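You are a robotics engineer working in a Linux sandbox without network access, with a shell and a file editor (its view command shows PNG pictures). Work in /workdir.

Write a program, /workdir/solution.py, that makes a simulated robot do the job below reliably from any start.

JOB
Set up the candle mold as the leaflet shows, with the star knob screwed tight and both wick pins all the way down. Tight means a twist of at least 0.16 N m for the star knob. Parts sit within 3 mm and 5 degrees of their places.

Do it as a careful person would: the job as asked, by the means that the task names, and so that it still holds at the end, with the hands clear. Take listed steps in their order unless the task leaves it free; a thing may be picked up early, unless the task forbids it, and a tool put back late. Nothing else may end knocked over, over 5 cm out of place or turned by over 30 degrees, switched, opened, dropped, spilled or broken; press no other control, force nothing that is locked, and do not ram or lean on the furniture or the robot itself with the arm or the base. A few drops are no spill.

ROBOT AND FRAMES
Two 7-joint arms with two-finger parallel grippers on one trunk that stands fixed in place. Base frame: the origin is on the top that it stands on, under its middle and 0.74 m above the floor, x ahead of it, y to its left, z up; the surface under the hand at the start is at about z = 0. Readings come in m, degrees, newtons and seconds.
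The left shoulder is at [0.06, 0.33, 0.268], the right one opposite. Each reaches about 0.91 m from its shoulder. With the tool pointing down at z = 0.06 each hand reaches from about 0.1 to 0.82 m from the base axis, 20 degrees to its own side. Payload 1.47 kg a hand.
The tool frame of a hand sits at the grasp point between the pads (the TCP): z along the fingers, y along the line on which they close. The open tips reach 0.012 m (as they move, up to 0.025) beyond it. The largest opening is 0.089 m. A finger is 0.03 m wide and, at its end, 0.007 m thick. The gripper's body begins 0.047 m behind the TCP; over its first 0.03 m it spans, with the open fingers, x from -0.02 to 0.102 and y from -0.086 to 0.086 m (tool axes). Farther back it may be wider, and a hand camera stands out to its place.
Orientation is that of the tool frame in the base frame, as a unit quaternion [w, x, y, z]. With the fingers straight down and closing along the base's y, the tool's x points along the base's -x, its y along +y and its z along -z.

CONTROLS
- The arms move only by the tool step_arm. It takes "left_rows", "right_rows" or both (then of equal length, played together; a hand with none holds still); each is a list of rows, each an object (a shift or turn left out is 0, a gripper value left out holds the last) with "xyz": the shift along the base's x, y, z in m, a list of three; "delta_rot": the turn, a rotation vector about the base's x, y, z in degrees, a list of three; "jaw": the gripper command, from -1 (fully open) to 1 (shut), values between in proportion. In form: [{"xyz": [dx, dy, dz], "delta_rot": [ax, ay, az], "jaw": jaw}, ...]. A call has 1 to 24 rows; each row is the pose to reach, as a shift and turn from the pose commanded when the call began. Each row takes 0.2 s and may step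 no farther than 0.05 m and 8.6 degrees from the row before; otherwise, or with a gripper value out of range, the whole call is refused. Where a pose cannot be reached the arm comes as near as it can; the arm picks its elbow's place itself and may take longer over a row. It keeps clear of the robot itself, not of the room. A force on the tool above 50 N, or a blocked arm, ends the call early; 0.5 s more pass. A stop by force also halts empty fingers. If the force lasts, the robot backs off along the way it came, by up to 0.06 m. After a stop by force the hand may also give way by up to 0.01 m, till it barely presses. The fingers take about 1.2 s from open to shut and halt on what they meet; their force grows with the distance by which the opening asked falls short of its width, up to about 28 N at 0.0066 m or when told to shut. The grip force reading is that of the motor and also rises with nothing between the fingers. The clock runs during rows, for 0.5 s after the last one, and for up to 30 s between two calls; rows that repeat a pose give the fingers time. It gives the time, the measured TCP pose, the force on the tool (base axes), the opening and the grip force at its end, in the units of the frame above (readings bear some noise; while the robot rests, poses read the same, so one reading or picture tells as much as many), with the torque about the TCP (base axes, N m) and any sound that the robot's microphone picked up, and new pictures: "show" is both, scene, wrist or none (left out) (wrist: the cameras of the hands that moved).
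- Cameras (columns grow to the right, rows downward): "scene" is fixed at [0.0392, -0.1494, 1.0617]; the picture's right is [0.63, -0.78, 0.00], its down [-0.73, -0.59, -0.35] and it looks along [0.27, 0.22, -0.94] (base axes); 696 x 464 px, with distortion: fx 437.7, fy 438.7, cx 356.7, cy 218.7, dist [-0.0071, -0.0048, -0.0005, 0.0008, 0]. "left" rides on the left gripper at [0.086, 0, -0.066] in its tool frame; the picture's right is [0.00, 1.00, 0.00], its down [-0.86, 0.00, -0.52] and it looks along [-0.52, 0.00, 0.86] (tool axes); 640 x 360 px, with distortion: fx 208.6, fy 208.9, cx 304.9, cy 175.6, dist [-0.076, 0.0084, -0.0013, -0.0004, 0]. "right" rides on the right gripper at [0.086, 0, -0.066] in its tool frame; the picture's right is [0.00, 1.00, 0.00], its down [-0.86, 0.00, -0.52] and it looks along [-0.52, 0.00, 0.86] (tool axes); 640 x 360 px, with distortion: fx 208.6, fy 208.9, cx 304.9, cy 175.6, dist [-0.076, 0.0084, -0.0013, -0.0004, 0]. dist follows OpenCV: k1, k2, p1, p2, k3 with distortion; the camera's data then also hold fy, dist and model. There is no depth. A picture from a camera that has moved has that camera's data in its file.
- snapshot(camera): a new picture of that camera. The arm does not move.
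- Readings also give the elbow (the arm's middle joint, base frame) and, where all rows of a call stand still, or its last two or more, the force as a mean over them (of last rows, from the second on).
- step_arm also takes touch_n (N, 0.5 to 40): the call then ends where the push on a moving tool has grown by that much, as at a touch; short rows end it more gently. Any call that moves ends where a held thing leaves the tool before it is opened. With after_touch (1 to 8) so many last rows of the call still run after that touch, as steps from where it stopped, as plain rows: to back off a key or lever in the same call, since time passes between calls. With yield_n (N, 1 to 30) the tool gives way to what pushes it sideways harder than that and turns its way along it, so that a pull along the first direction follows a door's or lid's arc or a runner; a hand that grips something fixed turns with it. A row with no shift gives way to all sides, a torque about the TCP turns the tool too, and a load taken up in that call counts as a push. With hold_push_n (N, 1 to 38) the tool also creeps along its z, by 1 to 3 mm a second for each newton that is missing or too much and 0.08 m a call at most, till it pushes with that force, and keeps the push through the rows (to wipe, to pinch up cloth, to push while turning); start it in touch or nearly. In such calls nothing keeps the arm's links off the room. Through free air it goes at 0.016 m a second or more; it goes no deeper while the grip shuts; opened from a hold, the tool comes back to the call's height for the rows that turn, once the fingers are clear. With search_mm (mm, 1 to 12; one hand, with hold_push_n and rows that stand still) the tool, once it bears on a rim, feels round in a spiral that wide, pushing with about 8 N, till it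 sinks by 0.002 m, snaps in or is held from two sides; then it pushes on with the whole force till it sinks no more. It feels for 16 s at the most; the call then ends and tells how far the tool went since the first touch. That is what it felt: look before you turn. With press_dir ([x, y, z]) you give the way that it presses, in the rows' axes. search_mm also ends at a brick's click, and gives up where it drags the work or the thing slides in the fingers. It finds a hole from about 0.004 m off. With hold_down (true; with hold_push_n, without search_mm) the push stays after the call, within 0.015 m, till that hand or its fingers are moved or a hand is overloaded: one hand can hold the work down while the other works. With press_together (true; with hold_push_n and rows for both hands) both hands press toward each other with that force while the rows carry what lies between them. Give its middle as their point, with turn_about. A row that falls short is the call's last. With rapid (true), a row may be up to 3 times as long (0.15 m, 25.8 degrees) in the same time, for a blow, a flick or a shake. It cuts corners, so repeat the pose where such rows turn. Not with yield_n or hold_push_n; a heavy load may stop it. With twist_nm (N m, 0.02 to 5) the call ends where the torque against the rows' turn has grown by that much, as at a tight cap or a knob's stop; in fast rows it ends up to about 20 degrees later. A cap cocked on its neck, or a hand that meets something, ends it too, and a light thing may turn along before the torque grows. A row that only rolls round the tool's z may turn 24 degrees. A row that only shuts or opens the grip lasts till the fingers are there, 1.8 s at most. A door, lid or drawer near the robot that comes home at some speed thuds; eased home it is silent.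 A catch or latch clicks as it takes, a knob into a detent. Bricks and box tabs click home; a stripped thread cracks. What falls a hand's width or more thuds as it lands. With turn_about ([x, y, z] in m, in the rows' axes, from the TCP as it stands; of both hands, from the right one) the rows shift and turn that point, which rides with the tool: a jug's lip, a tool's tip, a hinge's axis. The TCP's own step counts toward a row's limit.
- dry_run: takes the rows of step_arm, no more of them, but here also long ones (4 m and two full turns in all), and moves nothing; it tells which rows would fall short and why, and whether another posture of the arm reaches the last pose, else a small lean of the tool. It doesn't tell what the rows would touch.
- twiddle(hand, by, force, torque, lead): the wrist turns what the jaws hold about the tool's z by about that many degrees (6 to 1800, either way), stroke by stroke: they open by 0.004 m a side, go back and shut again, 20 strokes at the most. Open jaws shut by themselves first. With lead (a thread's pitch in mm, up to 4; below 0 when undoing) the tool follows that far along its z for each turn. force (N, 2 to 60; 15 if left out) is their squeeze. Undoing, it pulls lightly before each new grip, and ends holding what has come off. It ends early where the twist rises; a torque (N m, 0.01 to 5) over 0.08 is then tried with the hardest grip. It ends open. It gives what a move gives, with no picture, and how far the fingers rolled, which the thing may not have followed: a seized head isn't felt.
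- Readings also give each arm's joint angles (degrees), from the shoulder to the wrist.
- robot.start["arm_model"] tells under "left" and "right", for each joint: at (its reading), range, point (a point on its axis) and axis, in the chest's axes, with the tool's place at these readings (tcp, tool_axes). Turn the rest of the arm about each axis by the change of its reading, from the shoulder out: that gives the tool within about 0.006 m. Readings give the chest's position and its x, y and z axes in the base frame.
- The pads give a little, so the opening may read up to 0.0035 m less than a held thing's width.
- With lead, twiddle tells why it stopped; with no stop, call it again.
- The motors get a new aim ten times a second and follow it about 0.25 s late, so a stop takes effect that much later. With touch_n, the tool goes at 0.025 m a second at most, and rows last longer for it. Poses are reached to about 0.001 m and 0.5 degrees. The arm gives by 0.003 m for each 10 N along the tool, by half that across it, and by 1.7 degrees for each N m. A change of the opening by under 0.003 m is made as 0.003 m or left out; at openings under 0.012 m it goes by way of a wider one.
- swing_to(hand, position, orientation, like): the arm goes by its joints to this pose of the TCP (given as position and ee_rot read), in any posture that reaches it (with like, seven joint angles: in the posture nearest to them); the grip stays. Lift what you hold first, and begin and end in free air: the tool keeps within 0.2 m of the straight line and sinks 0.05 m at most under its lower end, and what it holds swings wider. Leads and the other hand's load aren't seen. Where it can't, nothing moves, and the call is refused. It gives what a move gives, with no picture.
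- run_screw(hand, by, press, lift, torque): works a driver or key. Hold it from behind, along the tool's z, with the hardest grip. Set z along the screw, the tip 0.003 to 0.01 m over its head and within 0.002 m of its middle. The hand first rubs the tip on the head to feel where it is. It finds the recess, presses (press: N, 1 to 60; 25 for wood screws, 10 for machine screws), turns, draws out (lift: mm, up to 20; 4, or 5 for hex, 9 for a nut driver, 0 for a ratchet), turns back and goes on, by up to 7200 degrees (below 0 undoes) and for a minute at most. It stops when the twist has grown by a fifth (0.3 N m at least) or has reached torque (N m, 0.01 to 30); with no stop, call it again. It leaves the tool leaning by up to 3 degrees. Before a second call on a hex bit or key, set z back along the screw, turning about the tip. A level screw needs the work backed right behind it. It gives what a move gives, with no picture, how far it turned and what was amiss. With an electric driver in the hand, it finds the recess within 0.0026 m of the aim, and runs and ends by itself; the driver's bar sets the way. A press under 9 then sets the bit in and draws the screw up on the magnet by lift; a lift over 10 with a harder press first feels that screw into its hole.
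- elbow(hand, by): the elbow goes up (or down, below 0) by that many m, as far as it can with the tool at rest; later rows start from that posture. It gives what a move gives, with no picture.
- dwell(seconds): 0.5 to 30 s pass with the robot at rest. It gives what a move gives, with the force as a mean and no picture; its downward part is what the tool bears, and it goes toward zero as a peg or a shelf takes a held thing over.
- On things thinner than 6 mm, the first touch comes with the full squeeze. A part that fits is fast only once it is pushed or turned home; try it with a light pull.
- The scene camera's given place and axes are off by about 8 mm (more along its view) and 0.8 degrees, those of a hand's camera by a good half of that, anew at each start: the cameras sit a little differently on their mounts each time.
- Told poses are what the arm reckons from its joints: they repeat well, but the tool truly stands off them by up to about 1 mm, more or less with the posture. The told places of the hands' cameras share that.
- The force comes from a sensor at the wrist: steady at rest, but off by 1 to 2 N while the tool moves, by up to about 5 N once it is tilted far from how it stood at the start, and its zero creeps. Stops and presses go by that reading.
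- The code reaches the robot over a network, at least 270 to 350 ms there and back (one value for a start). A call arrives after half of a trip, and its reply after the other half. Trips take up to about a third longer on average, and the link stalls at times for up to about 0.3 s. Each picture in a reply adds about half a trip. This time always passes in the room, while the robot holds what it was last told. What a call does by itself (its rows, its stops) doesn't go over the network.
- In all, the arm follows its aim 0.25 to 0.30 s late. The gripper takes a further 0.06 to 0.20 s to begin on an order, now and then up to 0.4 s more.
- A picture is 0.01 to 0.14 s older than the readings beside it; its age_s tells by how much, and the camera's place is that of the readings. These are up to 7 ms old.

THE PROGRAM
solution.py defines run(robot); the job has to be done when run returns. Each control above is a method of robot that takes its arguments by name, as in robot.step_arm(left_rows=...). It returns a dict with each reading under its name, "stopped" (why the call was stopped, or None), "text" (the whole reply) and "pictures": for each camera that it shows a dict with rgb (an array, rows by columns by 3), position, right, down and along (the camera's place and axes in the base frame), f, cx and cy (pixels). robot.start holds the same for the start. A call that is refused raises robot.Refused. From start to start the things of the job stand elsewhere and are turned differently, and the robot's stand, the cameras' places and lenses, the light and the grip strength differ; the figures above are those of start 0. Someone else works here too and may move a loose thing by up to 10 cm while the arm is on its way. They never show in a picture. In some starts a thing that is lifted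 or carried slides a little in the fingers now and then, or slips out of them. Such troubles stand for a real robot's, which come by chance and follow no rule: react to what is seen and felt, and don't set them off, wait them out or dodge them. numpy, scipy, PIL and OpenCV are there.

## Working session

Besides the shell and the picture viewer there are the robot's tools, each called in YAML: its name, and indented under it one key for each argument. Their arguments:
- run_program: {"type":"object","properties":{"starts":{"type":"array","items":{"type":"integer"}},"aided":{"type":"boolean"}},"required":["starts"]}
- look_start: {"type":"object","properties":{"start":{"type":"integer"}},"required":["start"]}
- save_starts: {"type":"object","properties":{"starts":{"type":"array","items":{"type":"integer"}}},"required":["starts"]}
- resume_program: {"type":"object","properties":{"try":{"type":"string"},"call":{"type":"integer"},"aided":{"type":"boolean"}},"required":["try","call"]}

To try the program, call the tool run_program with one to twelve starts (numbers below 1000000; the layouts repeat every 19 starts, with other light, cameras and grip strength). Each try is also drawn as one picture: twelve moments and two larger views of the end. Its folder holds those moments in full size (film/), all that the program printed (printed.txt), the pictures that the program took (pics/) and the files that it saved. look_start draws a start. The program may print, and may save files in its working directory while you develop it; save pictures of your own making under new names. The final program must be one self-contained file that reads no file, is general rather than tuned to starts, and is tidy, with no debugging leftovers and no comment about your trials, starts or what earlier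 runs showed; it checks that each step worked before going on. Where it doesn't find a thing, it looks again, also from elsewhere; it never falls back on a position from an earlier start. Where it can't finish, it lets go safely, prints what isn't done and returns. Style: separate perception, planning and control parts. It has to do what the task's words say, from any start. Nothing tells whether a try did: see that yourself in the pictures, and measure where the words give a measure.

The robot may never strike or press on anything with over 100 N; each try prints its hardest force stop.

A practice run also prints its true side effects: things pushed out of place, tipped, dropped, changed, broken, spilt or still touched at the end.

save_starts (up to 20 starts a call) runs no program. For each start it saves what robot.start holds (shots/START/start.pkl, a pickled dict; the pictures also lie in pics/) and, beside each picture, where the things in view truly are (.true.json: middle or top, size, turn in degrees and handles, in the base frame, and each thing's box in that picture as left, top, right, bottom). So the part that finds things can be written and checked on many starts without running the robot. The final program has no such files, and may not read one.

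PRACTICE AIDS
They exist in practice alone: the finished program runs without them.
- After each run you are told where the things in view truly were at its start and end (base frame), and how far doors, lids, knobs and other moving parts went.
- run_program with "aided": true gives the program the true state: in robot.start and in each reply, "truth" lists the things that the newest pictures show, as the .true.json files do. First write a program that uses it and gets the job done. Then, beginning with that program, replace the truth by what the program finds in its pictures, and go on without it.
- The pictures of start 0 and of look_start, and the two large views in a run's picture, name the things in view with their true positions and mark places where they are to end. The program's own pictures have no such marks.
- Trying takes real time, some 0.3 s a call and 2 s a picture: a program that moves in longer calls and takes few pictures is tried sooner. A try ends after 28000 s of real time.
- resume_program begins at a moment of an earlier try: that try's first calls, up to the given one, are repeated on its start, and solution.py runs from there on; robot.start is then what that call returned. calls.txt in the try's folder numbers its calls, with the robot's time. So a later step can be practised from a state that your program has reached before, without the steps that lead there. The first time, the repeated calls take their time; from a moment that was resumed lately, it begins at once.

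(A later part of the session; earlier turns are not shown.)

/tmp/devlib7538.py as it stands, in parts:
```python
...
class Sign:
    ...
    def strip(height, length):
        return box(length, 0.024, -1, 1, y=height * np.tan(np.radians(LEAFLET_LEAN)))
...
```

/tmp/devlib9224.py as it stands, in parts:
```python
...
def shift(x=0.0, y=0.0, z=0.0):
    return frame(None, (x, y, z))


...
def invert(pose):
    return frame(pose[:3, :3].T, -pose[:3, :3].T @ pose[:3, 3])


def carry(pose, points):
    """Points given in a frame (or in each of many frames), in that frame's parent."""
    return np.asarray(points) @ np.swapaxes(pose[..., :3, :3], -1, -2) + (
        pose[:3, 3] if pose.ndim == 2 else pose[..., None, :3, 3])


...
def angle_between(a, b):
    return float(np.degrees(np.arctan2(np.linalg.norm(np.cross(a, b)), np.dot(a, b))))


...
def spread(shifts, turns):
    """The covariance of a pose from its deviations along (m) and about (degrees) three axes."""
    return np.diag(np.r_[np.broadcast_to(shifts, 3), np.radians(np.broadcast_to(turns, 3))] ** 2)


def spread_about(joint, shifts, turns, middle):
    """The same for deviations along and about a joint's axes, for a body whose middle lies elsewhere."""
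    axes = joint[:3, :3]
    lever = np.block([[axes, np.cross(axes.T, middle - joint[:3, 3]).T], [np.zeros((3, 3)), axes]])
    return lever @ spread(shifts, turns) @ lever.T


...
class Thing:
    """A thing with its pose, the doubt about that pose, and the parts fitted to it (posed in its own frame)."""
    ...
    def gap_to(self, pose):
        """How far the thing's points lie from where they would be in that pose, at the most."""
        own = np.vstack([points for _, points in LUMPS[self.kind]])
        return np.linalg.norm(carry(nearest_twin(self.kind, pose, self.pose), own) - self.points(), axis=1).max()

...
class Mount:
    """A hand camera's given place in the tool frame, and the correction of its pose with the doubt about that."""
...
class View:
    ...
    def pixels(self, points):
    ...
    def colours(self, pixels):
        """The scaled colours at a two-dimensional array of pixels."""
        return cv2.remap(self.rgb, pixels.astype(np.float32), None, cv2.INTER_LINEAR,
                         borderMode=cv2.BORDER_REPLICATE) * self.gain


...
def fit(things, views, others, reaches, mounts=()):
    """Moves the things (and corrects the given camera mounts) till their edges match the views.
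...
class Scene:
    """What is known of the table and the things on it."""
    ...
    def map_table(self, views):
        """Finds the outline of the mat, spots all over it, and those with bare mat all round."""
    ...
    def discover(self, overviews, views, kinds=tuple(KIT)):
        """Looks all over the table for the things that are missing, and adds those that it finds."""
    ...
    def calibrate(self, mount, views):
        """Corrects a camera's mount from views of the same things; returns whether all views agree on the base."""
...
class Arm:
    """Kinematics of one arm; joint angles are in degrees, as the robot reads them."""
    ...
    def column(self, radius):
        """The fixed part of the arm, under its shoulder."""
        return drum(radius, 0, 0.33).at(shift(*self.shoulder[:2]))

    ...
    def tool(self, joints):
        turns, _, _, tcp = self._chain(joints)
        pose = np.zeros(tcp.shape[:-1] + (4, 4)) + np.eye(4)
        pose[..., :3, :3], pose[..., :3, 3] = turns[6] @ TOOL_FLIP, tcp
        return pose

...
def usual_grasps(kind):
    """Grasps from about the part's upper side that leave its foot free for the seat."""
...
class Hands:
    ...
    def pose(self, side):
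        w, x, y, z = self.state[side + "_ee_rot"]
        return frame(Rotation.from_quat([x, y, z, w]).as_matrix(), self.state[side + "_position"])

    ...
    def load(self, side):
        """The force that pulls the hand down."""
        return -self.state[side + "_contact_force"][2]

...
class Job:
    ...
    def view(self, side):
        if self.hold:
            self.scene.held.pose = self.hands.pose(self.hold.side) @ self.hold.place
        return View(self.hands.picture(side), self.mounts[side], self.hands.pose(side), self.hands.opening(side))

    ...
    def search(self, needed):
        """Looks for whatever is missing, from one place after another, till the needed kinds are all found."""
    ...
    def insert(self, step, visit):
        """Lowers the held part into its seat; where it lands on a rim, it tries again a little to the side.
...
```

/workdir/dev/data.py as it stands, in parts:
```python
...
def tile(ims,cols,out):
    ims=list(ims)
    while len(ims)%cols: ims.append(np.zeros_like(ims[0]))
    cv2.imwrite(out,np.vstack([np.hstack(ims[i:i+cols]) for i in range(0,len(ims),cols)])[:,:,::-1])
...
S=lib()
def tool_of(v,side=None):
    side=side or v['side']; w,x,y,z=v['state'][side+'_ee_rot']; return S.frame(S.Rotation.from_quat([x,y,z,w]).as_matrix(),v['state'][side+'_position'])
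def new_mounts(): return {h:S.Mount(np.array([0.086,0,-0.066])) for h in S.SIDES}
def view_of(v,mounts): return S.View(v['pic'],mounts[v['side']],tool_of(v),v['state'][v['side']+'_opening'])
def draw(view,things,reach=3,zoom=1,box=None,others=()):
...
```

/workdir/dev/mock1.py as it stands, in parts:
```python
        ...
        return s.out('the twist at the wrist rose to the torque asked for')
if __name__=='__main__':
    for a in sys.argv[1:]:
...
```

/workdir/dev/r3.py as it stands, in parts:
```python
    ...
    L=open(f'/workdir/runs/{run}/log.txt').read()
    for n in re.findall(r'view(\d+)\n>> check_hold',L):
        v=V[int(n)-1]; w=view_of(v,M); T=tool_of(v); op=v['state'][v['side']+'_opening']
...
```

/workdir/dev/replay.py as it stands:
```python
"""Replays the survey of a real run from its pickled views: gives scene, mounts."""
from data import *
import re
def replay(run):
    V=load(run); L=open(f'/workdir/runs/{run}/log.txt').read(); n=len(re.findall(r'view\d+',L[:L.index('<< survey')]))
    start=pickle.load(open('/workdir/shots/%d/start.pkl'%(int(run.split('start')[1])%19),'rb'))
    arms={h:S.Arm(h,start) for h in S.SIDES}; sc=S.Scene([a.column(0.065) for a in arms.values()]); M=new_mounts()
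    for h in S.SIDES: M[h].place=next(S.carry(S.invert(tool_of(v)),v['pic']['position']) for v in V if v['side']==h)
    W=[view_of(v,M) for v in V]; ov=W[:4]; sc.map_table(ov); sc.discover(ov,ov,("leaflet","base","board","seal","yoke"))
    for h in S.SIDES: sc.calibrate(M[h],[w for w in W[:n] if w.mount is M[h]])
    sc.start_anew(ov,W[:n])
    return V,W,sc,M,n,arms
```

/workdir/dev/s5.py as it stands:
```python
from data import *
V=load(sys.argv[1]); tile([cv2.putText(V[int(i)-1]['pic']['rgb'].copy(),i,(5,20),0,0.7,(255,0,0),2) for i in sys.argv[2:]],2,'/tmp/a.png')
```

```bash
cd /workdir/runs/021_start60 && awk '/>> take \(.pi/{n++} n==1' log.txt | cut -c1-200; cd /workdir/dev; python3 s5.py 021_start60 53 54 60 61 62 63
```

```text
>> take ('pi:l0', 1.1)
   c179 t473 step_ l 1x jaw=0.28  -> [480.1, -43.2, 210.3] F[0.1, 0.1, 0.1] Tz0.02 op32.0/0 
   c180 t476 swing l   -> [640.2, -30.3, 188.9] F[-0.3, 0.4, 0.0] Tz0.03 op32.0/0 
>> look_at 
   c181 view51
<< look_at ('pin', None, 0.8)
   c182 t478 step_ l 1x xyz=[0.0, -0.0, -15.0]  -> [640.2, -30.3, 174.7] F[0.0, 0.1, 0.4] Tz0.02 op32.0/0 
>> look_at 
   c183 view52
<< look_at ('pin', None, 0.8)
   c184 t482 step_ l 6x xyz=[0.4, 1.2, -40.0] delta_rot=[-0.04, 0.09, -0.07] {'touch_n': 5} -> [640.6, -28.9, 134.7] F[0.0, 0.0, 0.2] Tz0.02 op32.0/0 
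   c185 t484 step_ l 1x jaw=1.0  -> [640.5, -28.9, 134.5] F[-0.3, 0.1, 0.3] Tz0.02 op14.0/27 
   c186 t486 step_ l 5x xyz=[-34.0, 21.1, 134.8] delta_rot=[0.04, -0.09, 0.07]  -> [606.3, -8.0, 269.5] F[-0.1, 0.1, 0.2] Tz0.01 op14.0/28 
   c187 view53
>> check_hold 
<< check_hold (None, [0.5, 0.54, 0.54, 0.54])
>> deliver 
   c188 t488 swing l   -> [590.5, -18.1, 269.9] F[-0.5, 0.0, 0.3] Tz0.02 op0.0/23 stopped (left hand): the held thing left the tool; the commanded pose is now the measured one
!! deliver Trouble the left arm was stopped on its way: stopped (left hand): the held thing left the tool; the commanded pose is now the measured one
   c189 t490 step_ l 1x jaw=0.28  -> [591.3, -17.6, 269.9] F[-0.4, 0.3, 0.4] Tz0.02 op32.0/0 
>> search 
   c190 view54
>> fetch 
<< fetch 54
```

View /tmp/a.png

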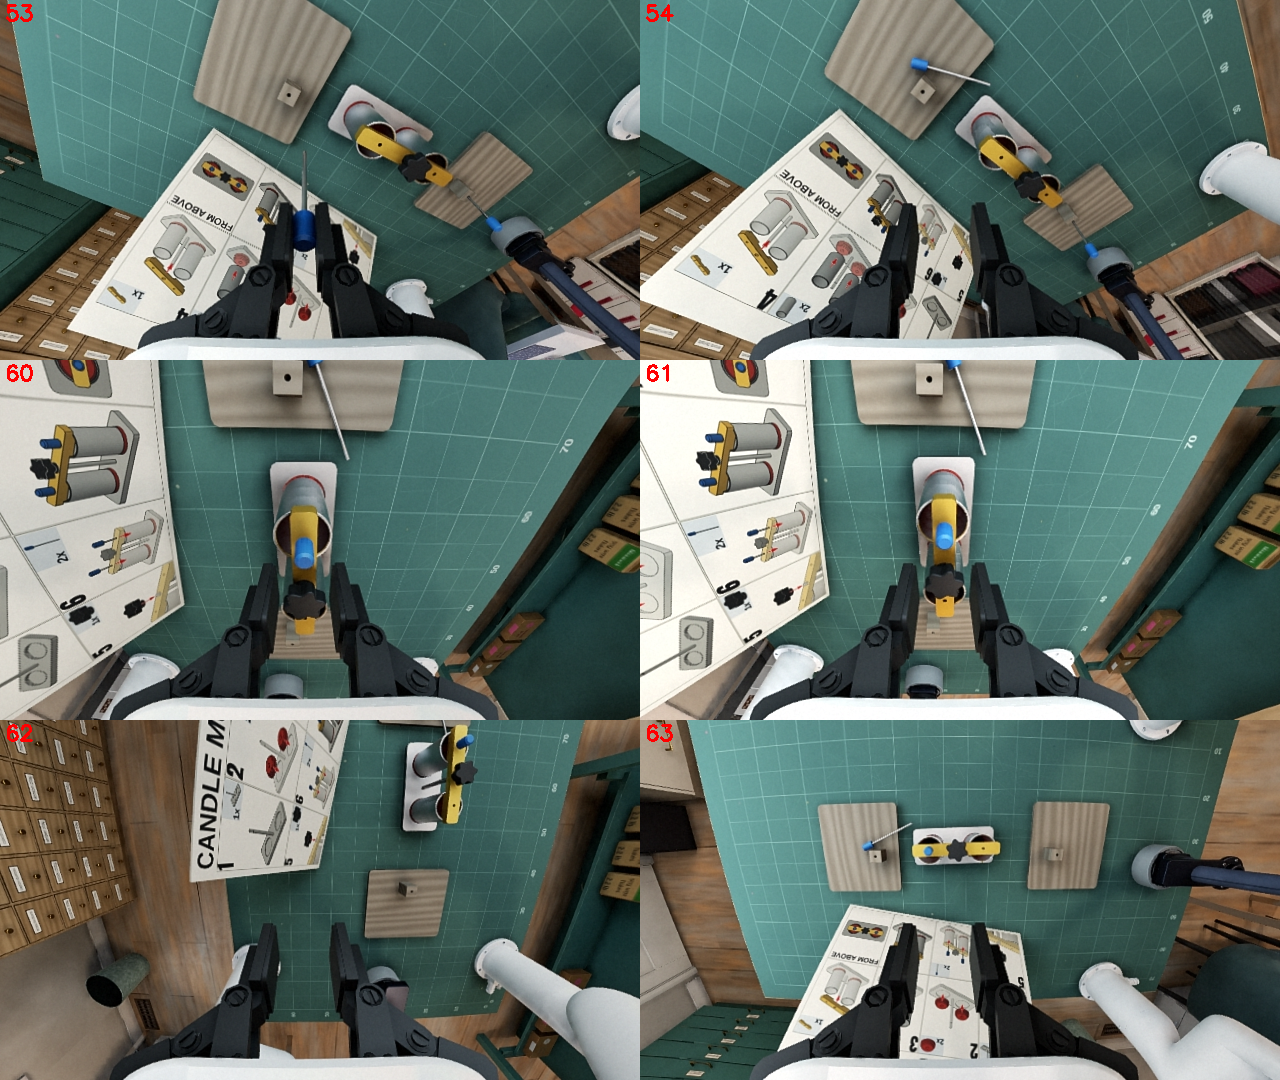

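```bash
cd /workdir/dev && export OMP_NUM_THREADS=1; cat > h1.py <<'E'
"""caches calibrated mounts per run; lists check_hold views"""
from replay import *
import os
def mounts_of(run):
    f=f'/workdir/runs/{run}/mounts.pkl'
    if not os.path.exists(f):
        V=load(run); L=open(f'/workdir/runs/{run}/log.txt').read(); n=len(re.findall(r'view\d+',L[:L.index('<< survey')]))
        start=pickle.load(open('/workdir/shots/%d/start.pkl'%(int(run.split('start')[1])%19),'rb'))
        arms={h:S.Arm(h,start) for h in S.SIDES}; sc=S.Scene([a.column(0.065) for a in arms.values()]); M=new_mounts()
        for h in S.SIDES: M[h].place=next(S.carry(S.invert(tool_of(v)),v['pic']['position']) for v in V if v['side']==h)
        W=[view_of(v,M) for v in V[:n]]; ov=W[:4]; sc.map_table(ov); sc.discover(ov,ov,("base","board","seal","yoke"))
        for h in S.SIDES: sc.calibrate(M[h],[w for w in W[:n] if w.mount is M[h]])
        pickle.dump({h:(M[h].place,M[h].pose) for h in S.SIDES},open(f,'wb'))
    d=pickle.load(open(f,'rb')); return {h:S.Mount(*d[h]) for h in S.SIDES}
def holds(run):
    """[(plan, [view numbers of check_hold], [places logged at sights])]"""
    out=[]; last=None
    for l in open(f'/workdir/runs/{run}/log.txt'):
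        if l.startswith('>> take'): out.append((l.split("'")[1],[]))
        m=re.search(r'view(\d+)',l)
        if m: last=int(m[1])
        if l.startswith('<< check_hold'): out[-1][1].append(last)
    return out
if __name__=='__main__':
    for run in sys.argv[1:]: mounts_of(run)
E
R=$(cd ../runs; ls -d 012* 017_start4[0-35-7] 017_start51 021*); (python3 h1.py $(echo "$R" | awk 'NR%2') &) ; python3 h1.py $(echo "$R" | awk 'NR%2==0'); sleep 8
cat > h2.py <<'E'
from h1 import *
def trials(part,view,tool):
    pads=tool@S.shift(z=0.015); out=[]
    for slide,swivel,reaches,odds in ((0.0002, 0.2, (4, 2), 1.0), (0.003, 0.4, (8, 4, 2), 0.9),(0.003, 4.0, (8, 4, 2), 0.8), (0.012, 12.0, (18, 10, 5, 3, 2), 0.7)):
        doubt=S.spread_about(pads,(slide/12,0.001,0),(0.4,swivel,0.4),part.middle)
        g=S.Thing(part.kind,part.pose,doubt+S.spread((0.0001,0.0001,slide),0)); (sh,n),=S.fit([g],[view],[],reaches)
        out.append(f'{sh:.2f}x{n} a{S.angle_between(g.pose[:3,2],part.pose[:3,2]):.0f} d{part.gap_to(g.pose)*1000:.0f}')
    return ' | '.join(out)
for run in sys.argv[1:]:
    V=load(run); M=mounts_of(run)
    for plan,views in holds(run):
        if plan.startswith('pi') and views:
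            v=V[views[0]-1]; g=[g for g in S.usual_grasps('pin') if g.pitch==int(plan[4:].strip('*'))][0]; tool=tool_of(v)
            print(run,plan,views[0],trials(S.Thing('pin',tool@S.invert(g.pose)),view_of(v,M),tool))
E
python3 h2.py $(cd ../runs; ls -d 021*)
```

```text
021_start52 pi:l0 51 0.56x78 a0 d0 | 0.56x78 a0 d0 | 0.56x78 a0 d0 | 0.54x78 a0 d0
021_start52 pi:r0 57 0.42x88 a0 d1 | 0.53x86 a0 d1 | 0.53x84 a1 d2 | 0.53x84 a1 d3
021_start53 pi:r0 54 0.44x94 a0 d0 | 0.44x94 a0 d0 | 0.43x94 a0 d1 | 0.43x95 a1 d1
021_start53 pi:r0 60 0.55x82 a0 d0 | 0.55x82 a0 d0 | 0.56x82 a0 d1 | 0.56x82 a0 d1
021_start54 pi:l0 52 0.57x87 a0 d0 | 0.58x86 a0 d0 | 0.59x88 a1 d3 | 0.58x89 a1 d3
021_start54 pi:l0 58 0.53x99 a0 d0 | 0.53x98 a0 d1 | 0.53x98 a0 d1 | 0.54x98 a0 d1
021_start55 pi:l0 54 0.50x90 a0 d0 | 0.50x80 a0 d1 | 0.50x79 a1 d1 | 0.50x79 a1 d2
021_start55 pi:r0 60 0.51x80 a0 d0 | 0.53x72 a0 d0 | 0.54x72 a0 d1 | 0.26x101 a16 d30
021_start56 pi:r0 80 0.31x91 a0 d1 | 0.49x88 a0 d2 | 0.49x87 a0 d2 | 0.49x88 a0 d2
021_start56 pi:r0 86 0.47x91 a0 d0 | 0.49x92 a0 d0 | 0.49x92 a0 d0 | 0.49x91 a0 d0
021_start57 pi:r0 53 0.42x87 a0 d0 | 0.41x93 a0 d0 | 0.46x85 a1 d2 | 0.48x82 a4 d7
021_start57 pi:l0 59 0.40x78 a0 d0 | 0.44x77 a0 d1 | 0.44x77 a0 d2 | 0.45x78 a1 d2
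021_start58 pi:l0 49 0.24x78 a0 d0 | 0.24x77 a0 d0 | 0.24x73 a1 d2 | 0.35x50 a17 d32
021_start58 pi:l0 55 0.53x77 a0 d1 | 0.54x76 a0 d1 | 0.54x76 a0 d1 | 0.54x77 a0 d1
021_start59 pi:l0 57 0.54x97 a0 d0 | 0.58x97 a0 d1 | 0.59x97 a0 d1 | 0.54x86 a0 d1
021_start59 pi:r0 63 0.49x97 a0 d1 | 0.50x97 a0 d1 | 0.50x97 a0 d1 | 0.50x96 a0 d1
021_start60 pi:l0 53 0.46x82 a0 d0 | 0.54x92 a0 d1 | 0.55x91 a0 d1 | 0.54x91 a0 d1
021_start60 pi:l0 57 0.50x81 a0 d0 | 0.55x92 a0 d1 | 0.55x92 a0 d1 | 0.55x92 a0 d1
021_start61 pi:l0 54 0.47x78 a0 d0 | 0.54x78 a0 d1 | 0.54x78 a0 d1 | 0.55x78 a0 d1
021_start61 pi:r0 60 0.55x84 a0 d0 | 0.62x85 a0 d1 | 0.61x82 a2 d3 | 0.63x83 a2 d3
021_start62 pi:l0 49 0.50x94 a0 d1 | 0.57x84 a0 d1 | 0.56x94 a1 d3 | 0.58x89 a1 d3
021_start62 pi:l0 55 0.46x85 a0 d0 | 0.45x89 a0 d0 | 0.45x88 a0 d1 | 0.46x86 a0 d1
021_start63 pi:l0 62 0.51x82 a0 d0 | 0.54x82 a0 d1 | 0.54x82 a0 d1 | 0.54x82 a0 d1
021_start63 pi:r0 68 0.42x78 a0 d0 | 0.46x75 a0 d1 | 0.47x75 a0 d1 | 0.48x76 a0 d1
```

```bash
cd /workdir/dev && export OMP_NUM_THREADS=1; cat > /tmp/t.py <<'E'
import sys; sys.path.insert(0,'/workdir/dev')
from h1 import *
ims=[]
for run,n in (('021_start58',49),('021_start58',55),('021_start57',53),('021_start57',54)):
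    V=load(run); M=mounts_of(run); v=V[n-1]; g=[g for g in S.usual_grasps('pin') if g.pitch==0][0]; tool=tool_of(v); W=view_of(v,M)
    p=S.Thing('pin',tool@S.invert(g.pose)); c=S.carry(p.pose,[0,0,0.07])
    ims+= [draw(W,[],zoom=5,box=(c,30,60)),draw(W,[p],zoom=5,box=(c,30,60))]
    px=W.pixels(S.carry(p.pose,[[0,0,0.107]])); print(W.gain*110,W.colours(px[None]+np.array([[[-7,0],[-4,0],[0,0],[4,0],[7,0],[11,0]]])).round(2))
tile(ims,4,'/tmp/a.png')
E
python3 /tmp/t.py
```

```text
[1.0179 0.991  0.9818] [[[0.01 0.03 0.07]
  [0.01 0.04 0.12]
  [0.05 0.15 0.37]
  [0.   0.07 0.24]
  [0.   0.03 0.12]
  [0.02 0.03 0.04]]]
[0.8974 0.88   0.8541] [[[0.   0.02 0.05]
  [0.   0.02 0.1 ]
  [0.02 0.11 0.29]
  [0.02 0.14 0.33]
  [0.01 0.06 0.19]
  [0.   0.01 0.02]]]
[0.9884 1.0185 1.0611] [[[0.02 0.04 0.14]
  [0.01 0.07 0.29]
  [0.03 0.18 0.48]
  [0.02 0.12 0.38]
  [0.   0.03 0.11]
  [0.02 0.03 0.05]]]
[1.1367 1.1111 1.1176] [[[0.01 0.01 0.03]
  [0.01 0.03 0.1 ]
  [0.02 0.08 0.22]
  [0.01 0.04 0.14]
  [0.   0.01 0.04]
  [0.02 0.02 0.03]]]
```

View /tmp/a.png

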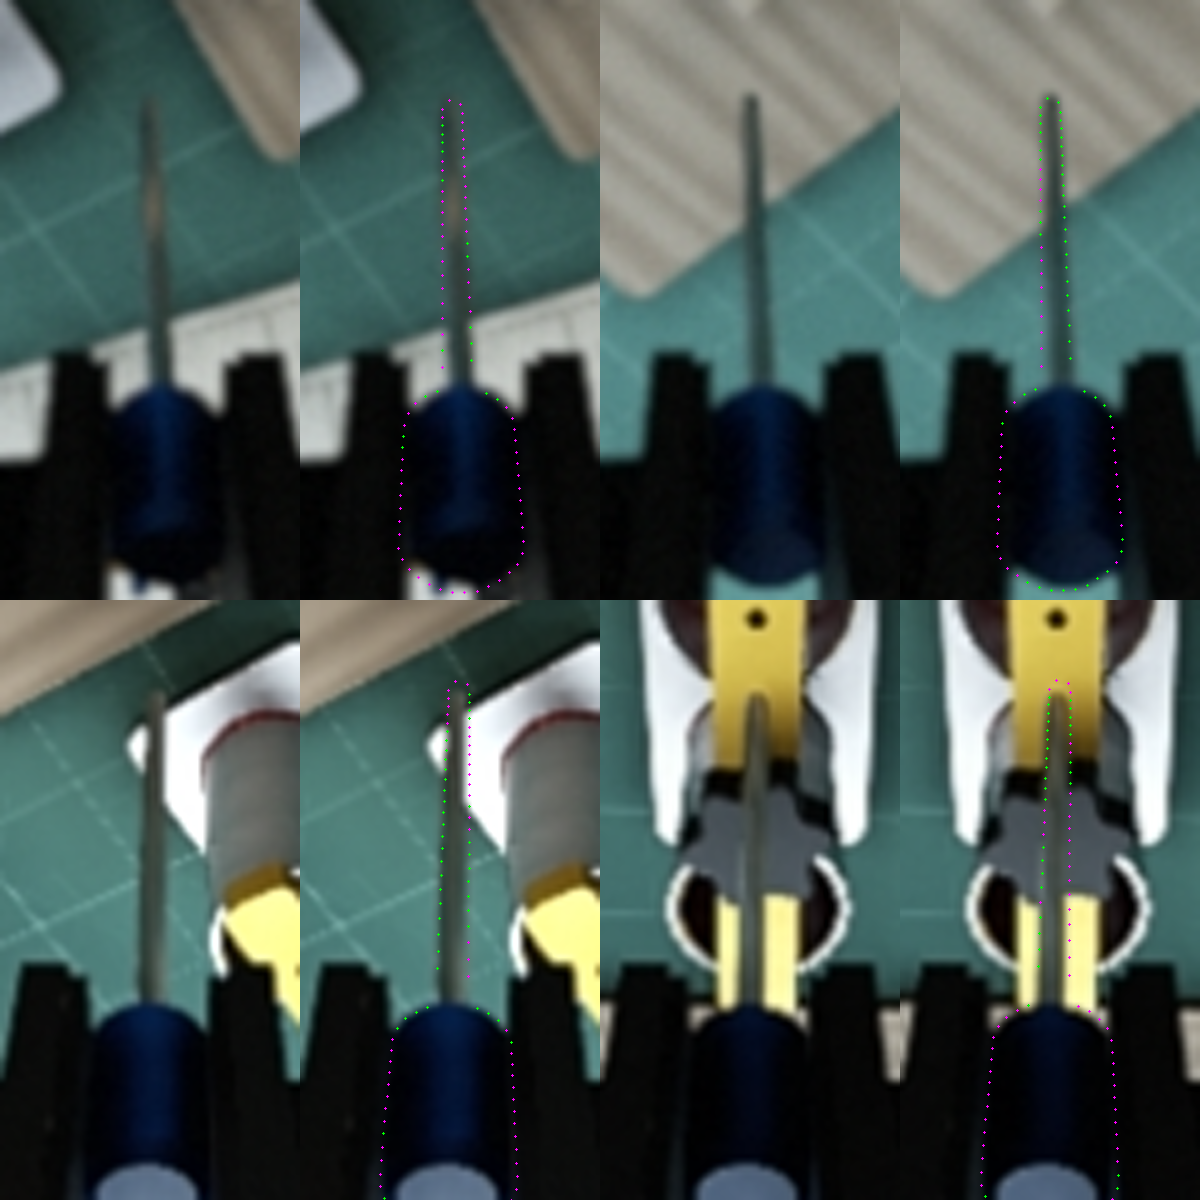

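```bash
cd /workdir/runs && awk '/>> take \(.kn/{f=1} />> lower/{if(f)exit} f' 021_start57/log.txt | cut -c1-190 | head -60; echo ======; awk '/>> take \(.kn/{n++} n==2' 021_start63/log.txt | cut -c1-220 | head -40; sed -n 200,283p ../dev/src/30_planning.py
```

```text
>> take ('kn:r0', 5.9)
   c137 t295 step_ r 1x jaw=-0.12  -> [260.7, 130.5, 185.3] F[0.0, 0.8, 0.2] Tz0.0 op50.4/0 
   c138 t297 swing r   -> [443.6, 91.3, 306.5] F[0.0, -0.7, 0.3] Tz0.04 op50.4/0 
   REFUSED swing_to it found no way there; nothing moved
   c139 t298 swing r   -> [443.8, 91.8, 366.1] F[-0.9, -0.1, 0.8] Tz-0.03 op50.4/0 
   REFUSED swing_to it found no way there; nothing moved
   REFUSED swing_to it found no way there; nothing moved
   c140 t301 swing r   -> [443.9, 91.6, 425.3] F[-0.8, -0.4, 0.0] Tz0.0 op50.4/0 
   REFUSED swing_to it found no way there; nothing moved
   REFUSED swing_to it found no way there; nothing moved
!! take Barred no free way was found for the right arm
>> fetch 
<< fetch 67
>> take ('kn:l10*', 4.7)
   c141 t306 step_ l 1x jaw=-0.12  -> [200.1, 599.7, 400.1] F[0.1, 0.8, 0.0] Tz0.01 op50.1/0 
   c142 t308 swing r   -> [305.1, -474.8, 398.3] F[0.2, 0.5, 0.3] Tz0.0 op50.4/0 
   c143 t311 swing r   -> [201.1, -598.9, 400.2] F[0.1, 0.1, 0.7] Tz0.0 op50.4/0 
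   c144 t313 swing l   -> [465.3, 260.8, 425.8] F[0.0, 0.9, -0.2] Tz0.01 op50.1/0 
   c145 t316 swing l   -> [178.0, -152.7, 175.5] F[0.3, 0.7, 0.1] Tz0.0 op50.1/0 
>> look_at 
   c146 view41
<< look_at ('knob', None, 0.89)
   c147 t320 step_ l 3x xyz=[9.5, -38.8, -91.5]  -> [186.9, -191.2, 83.4] F[0.0, 0.6, 0.2] Tz0.0 op50.1/0 
>> look_at 
   c148 view42
<< look_at ('knob', None, 0.83)
   c149 t324 step_ l 6x xyz=[0.8, -8.9, -39.3] delta_rot=[-0.01, -0.0, -0.46] {'touch_n': 5} -> [187.8, -200.7, 44.3] F[0.1, 0.5, 0.7] Tz-0.01 op50.1/0 
   c150 t326 step_ l 1x jaw=1.0  -> [188.2, -200.3, 44.8] F[0.2, 0.5, 0.4] Tz0.0 op31.9/27 
   c151 t328 step_ l 5x xyz=[-9.5, 38.8, 136.1] delta_rot=[0.01, 0.0, 0.46]  -> [178.4, -160.6, 180.5] F[0.1, 0.5, -0.1] Tz0.0 op31.9/28 
   c152 view43
>> check_hold 
<< check_hold (None, [0.62, 0.7, 0.71, 0.73])
>> deliver 
>> set_down 
   c153 t333 swing l   -> [158.5, 35.2, 182.1] F[0.3, 0.5, 0.0] Tz-0.01 op0.0/19 stopped (left hand): the held thing left the tool; the commanded pose is now the measured one SOUND thud
!! set_down Trouble the left arm was stopped on its way: stopped (left hand): the held thing left the tool; the commanded pose is now the measured one
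!! deliver Trouble the left arm was stopped on its way: stopped (left hand): the held thing left the tool; the commanded pose is now the measured one
   c154 t334 step_ l 1x jaw=-0.12  -> [158.5, 35.1, 182.0] F[0.3, 0.5, 0.1] Tz0.0 op49.6/0 
>> search 
   c155 view44
>> fetch 
<< fetch 72
>> take ('kn:l0', 1.0)
   c156 t338 swing l   -> [162.0, 38.2, 175.0] F[0.2, 0.6, 0.3] Tz0.01 op49.6/0 
>> look_at 
   c157 view45
<< look_at ('knob', None, 0.86)
   c158 t340 step_ l 3x xyz=[0.0, 0.0, -99.5]  -> [161.7, 38.6, 75.7] F[0.0, 0.7, -0.2] Tz0.01 op49.6/0 
>> look_at 
   c159 view46
<< look_at ('knob', None, 0.81)
   c160 t344 step_ l 6x xyz=[0.1, 0.0, -39.9] delta_rot=[-0.0, -0.0, -1.02] {'touch_n': 5} -> [161.8, 38.2, 36.4] F[0.2, 0.6, 0.2] Tz0.01 op49.6/0 
   c161 t346 step_ l 1x jaw=1.0  -> [161.8, 38.3, 36.3] F[0.3, 0.6, 0.4] Tz0.01 op31.9/28 
   c162 t349 step_ l 5x xyz=[0.0, 0.0, 145.0] delta_rot=[0.0, 0.0, 1.02]  -> [161.7, 38.6, 180.0] F[0.4, 0.7, 0.0] Tz0.01 op31.9/28 
   c163 view47
>> check_hold 
<< check_hold (None, [0.73, 0.75, 0.76, 0.75])
>> deliver 
   c164 t351 swing l   -> [261.5, 129.7, 187.6] F[0.3, 0.5, -0.1] Tz0.01 op31.9/28 
>> insert 
======
>> take ('kn:l0', 0.5)
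   c169 t329 swing l   -> [559.4, 59.8, 315.1] F[0.3, -0.1, 0.5] Tz0.0 op50.1/0 
   c170 t331 swing l   -> [559.7, 59.6, 175.7] F[-0.1, -0.4, 0.3] Tz0.03 op50.1/0 
>> look_at 
   c171 view52
<< look_at ('knob', None, 0.88)
   c172 t333 step_ l 3x xyz=[0.0, -0.0, -99.4]  -> [560.1, 59.7, 76.2] F[0.3, -0.6, 0.5] Tz0.0 op50.1/0 
>> look_at 
   c173 view53
<< look_at ('knob', None, 0.7)
   c174 t338 step_ l 7x xyz=[1.3, 0.0, -40.0] delta_rot=[-0.0, 0.01, 0.23] {'touch_n': 5} -> [569.8, 53.2, 53.9] F[0.3, -0.2, 0.3] Tz0.01 op50.1/0 
!! take Trouble the left hand did not arrive: it fell short
   c175 t340 step_ l 4x xyz=[-10.3, 6.7, 121.1] delta_rot=[1.06, 1.83, 0.06]  -> [549.9, 66.7, 156.9] F[0.4, 0.0, 0.1] Tz0.0 op50.1/0 
>> fetch 
<< fetch 43
    def __init__(self, space, start, goal, opening, load, barred):
        self.space, self.arm, self.opening, self.load, self.barred = space, space.arm, opening, load, barred
        self.ends = np.array([start, goal], float)
        self.end_places = self.arm.tool(self.ends)[:, :3, 3]
        self.end_gaps = space.path_gaps(self.ends, opening, load)

    def is_clear(self, start, end):
        """Whether a swing is allowed and free, with more room away from the route's ends than at them."""
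        if any(np.allclose((start, end), leg, atol=3) for leg in self.barred):
            return False
        path = np.linspace(start, end, int(np.abs(end - start).max() / 3) + 3)
        tcp = self.arm.tool(path)[:, :3, 3]
        chord = unit(tcp[-1] - tcp[0])
        along = np.clip((tcp - tcp[0]) @ chord, 0, np.linalg.norm(tcp[-1] - tcp[0]))
        if (np.linalg.norm(tcp - tcp[0] - along[:, None] * chord, axis=1).max() > 0.16
                or tcp[:, 2].min() < min(tcp[0, 2], tcp[-1, 2]) - 0.03):
            return False
        needed = np.minimum((self.end_gaps - 0.002 + 0.1 * cdist(tcp, self.end_places)).min(1), 0.02)
        return bool((self.space.path_gaps(path, self.opening, self.load) >= needed).all())

    def low_stops(self):
        """Postures a little over the ends and the straight line between them, or beside that line."""
        for share, rise, outward in itertools.product((0, 0.25, 0.5, 0.75, 1), (0.025, 0.06), (0.0, 0.08)):
            seed, place = ((1 - share) * start + share * end for start, end in (self.ends, self.end_places))
            place = place + rise * UP + outward * unit(place * (1, 1, 0))
            path = self.arm.follow(seed, [frame(self.arm.tool(seed)[:3, :3], place)])
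            if path is not None:
                yield path[-1]

    def high_stops(self):
        """Postures high over each end, and upright ones between the ends."""
        for seed, rise, inward in itertools.product(self.ends, (0.06, 0.14, 0.24), (0.0, 0.1, 0.2)):
            pose = self.arm.tool(seed)
            home = unit((self.arm.shoulder - pose[:3, 3]) * (1, 1, 0))
            path = self.arm.follow(seed, [moved(pose, rise * UP + inward * home)])
            if path is not None:
                yield path[-1]
        for blend, back in itertools.product(np.linspace(*self.ends, 5), (-10.0, -35.0)):
            joints = np.array([blend[0] + blend[2], back, 0.0, 85.0 - back, 0.0, 95.0, blend[6]])
            if self.arm.within_limits(joints):
                yield joints

    def random_stops(self):
        """The postures along a way that is found by growing a tree from each end; none if the trees don't meet."""
        random, trees = np.random.default_rng(len(self.barred)), [[[end]] for end in self.ends]

        def extend(tree, target):
            trail = min(tree, key=lambda trail: np.linalg.norm(trail[-1] - target))
            while (gap := np.abs(target - trail[-1]).max()) > 0.01:
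                joints = trail[-1] + (target - trail[-1]) * min(1, 30 / gap)
                if ARM_ROOM.distance(self.arm.link_balls(joints)).max() > 0 or not self.is_clear(trail[-1], joints):
                    break
                trail = trail + [joints]
                tree.append(trail)
            return trail

        for turn in range(200):
            aim = self.ends[0] + random.random() * (self.ends[1] - self.ends[0]) + random.normal(0, 20 + turn / 4, 7)
            trail = extend(trees[turn % 2], np.clip(aim, self.arm.low, self.arm.high))
            other = extend(trees[1 - turn % 2], trail[-1])
            if np.allclose(other[-1], trail[-1], atol=0.02):
                return trail[1:] + other[1:-1]
        return []

    def shortest(self, stops):
        """The postures after the start on the shortest free way by these stops, or None."""
        nodes, queue, reached = [*self.ends, *stops], [(0.0, 0, ())], set()
        while queue:
            cost, node, trail = heapq.heappop(queue)
            if node in reached or trail and not self.is_clear(nodes[trail[-1]], nodes[node]):
                continue
            if node == 1:
                return [nodes[i] for i in trail[1:] + (1,)]
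            reached.add(node)
            for other in set(range(len(nodes))) - reached:
                step, ahead, behind = (np.abs(nodes[a] - nodes[b]).max()
                                       for a, b in ((node, other), (other, 1), (node, 1)))
                heapq.heappush(queue, (cost + step + ahead - behind + 50 * (other != 1), other, trail + (node,)))
        return None

    def find(self):
        """The first free way among ever more roundabout ones; a load is kept low if it can be."""
        choices = [list] + [self.low_stops] * bool(self.load) + [self.high_stops, self.random_stops]
        return next(filter(None, (self.shortest(stops()) for stops in choices)), None)
```

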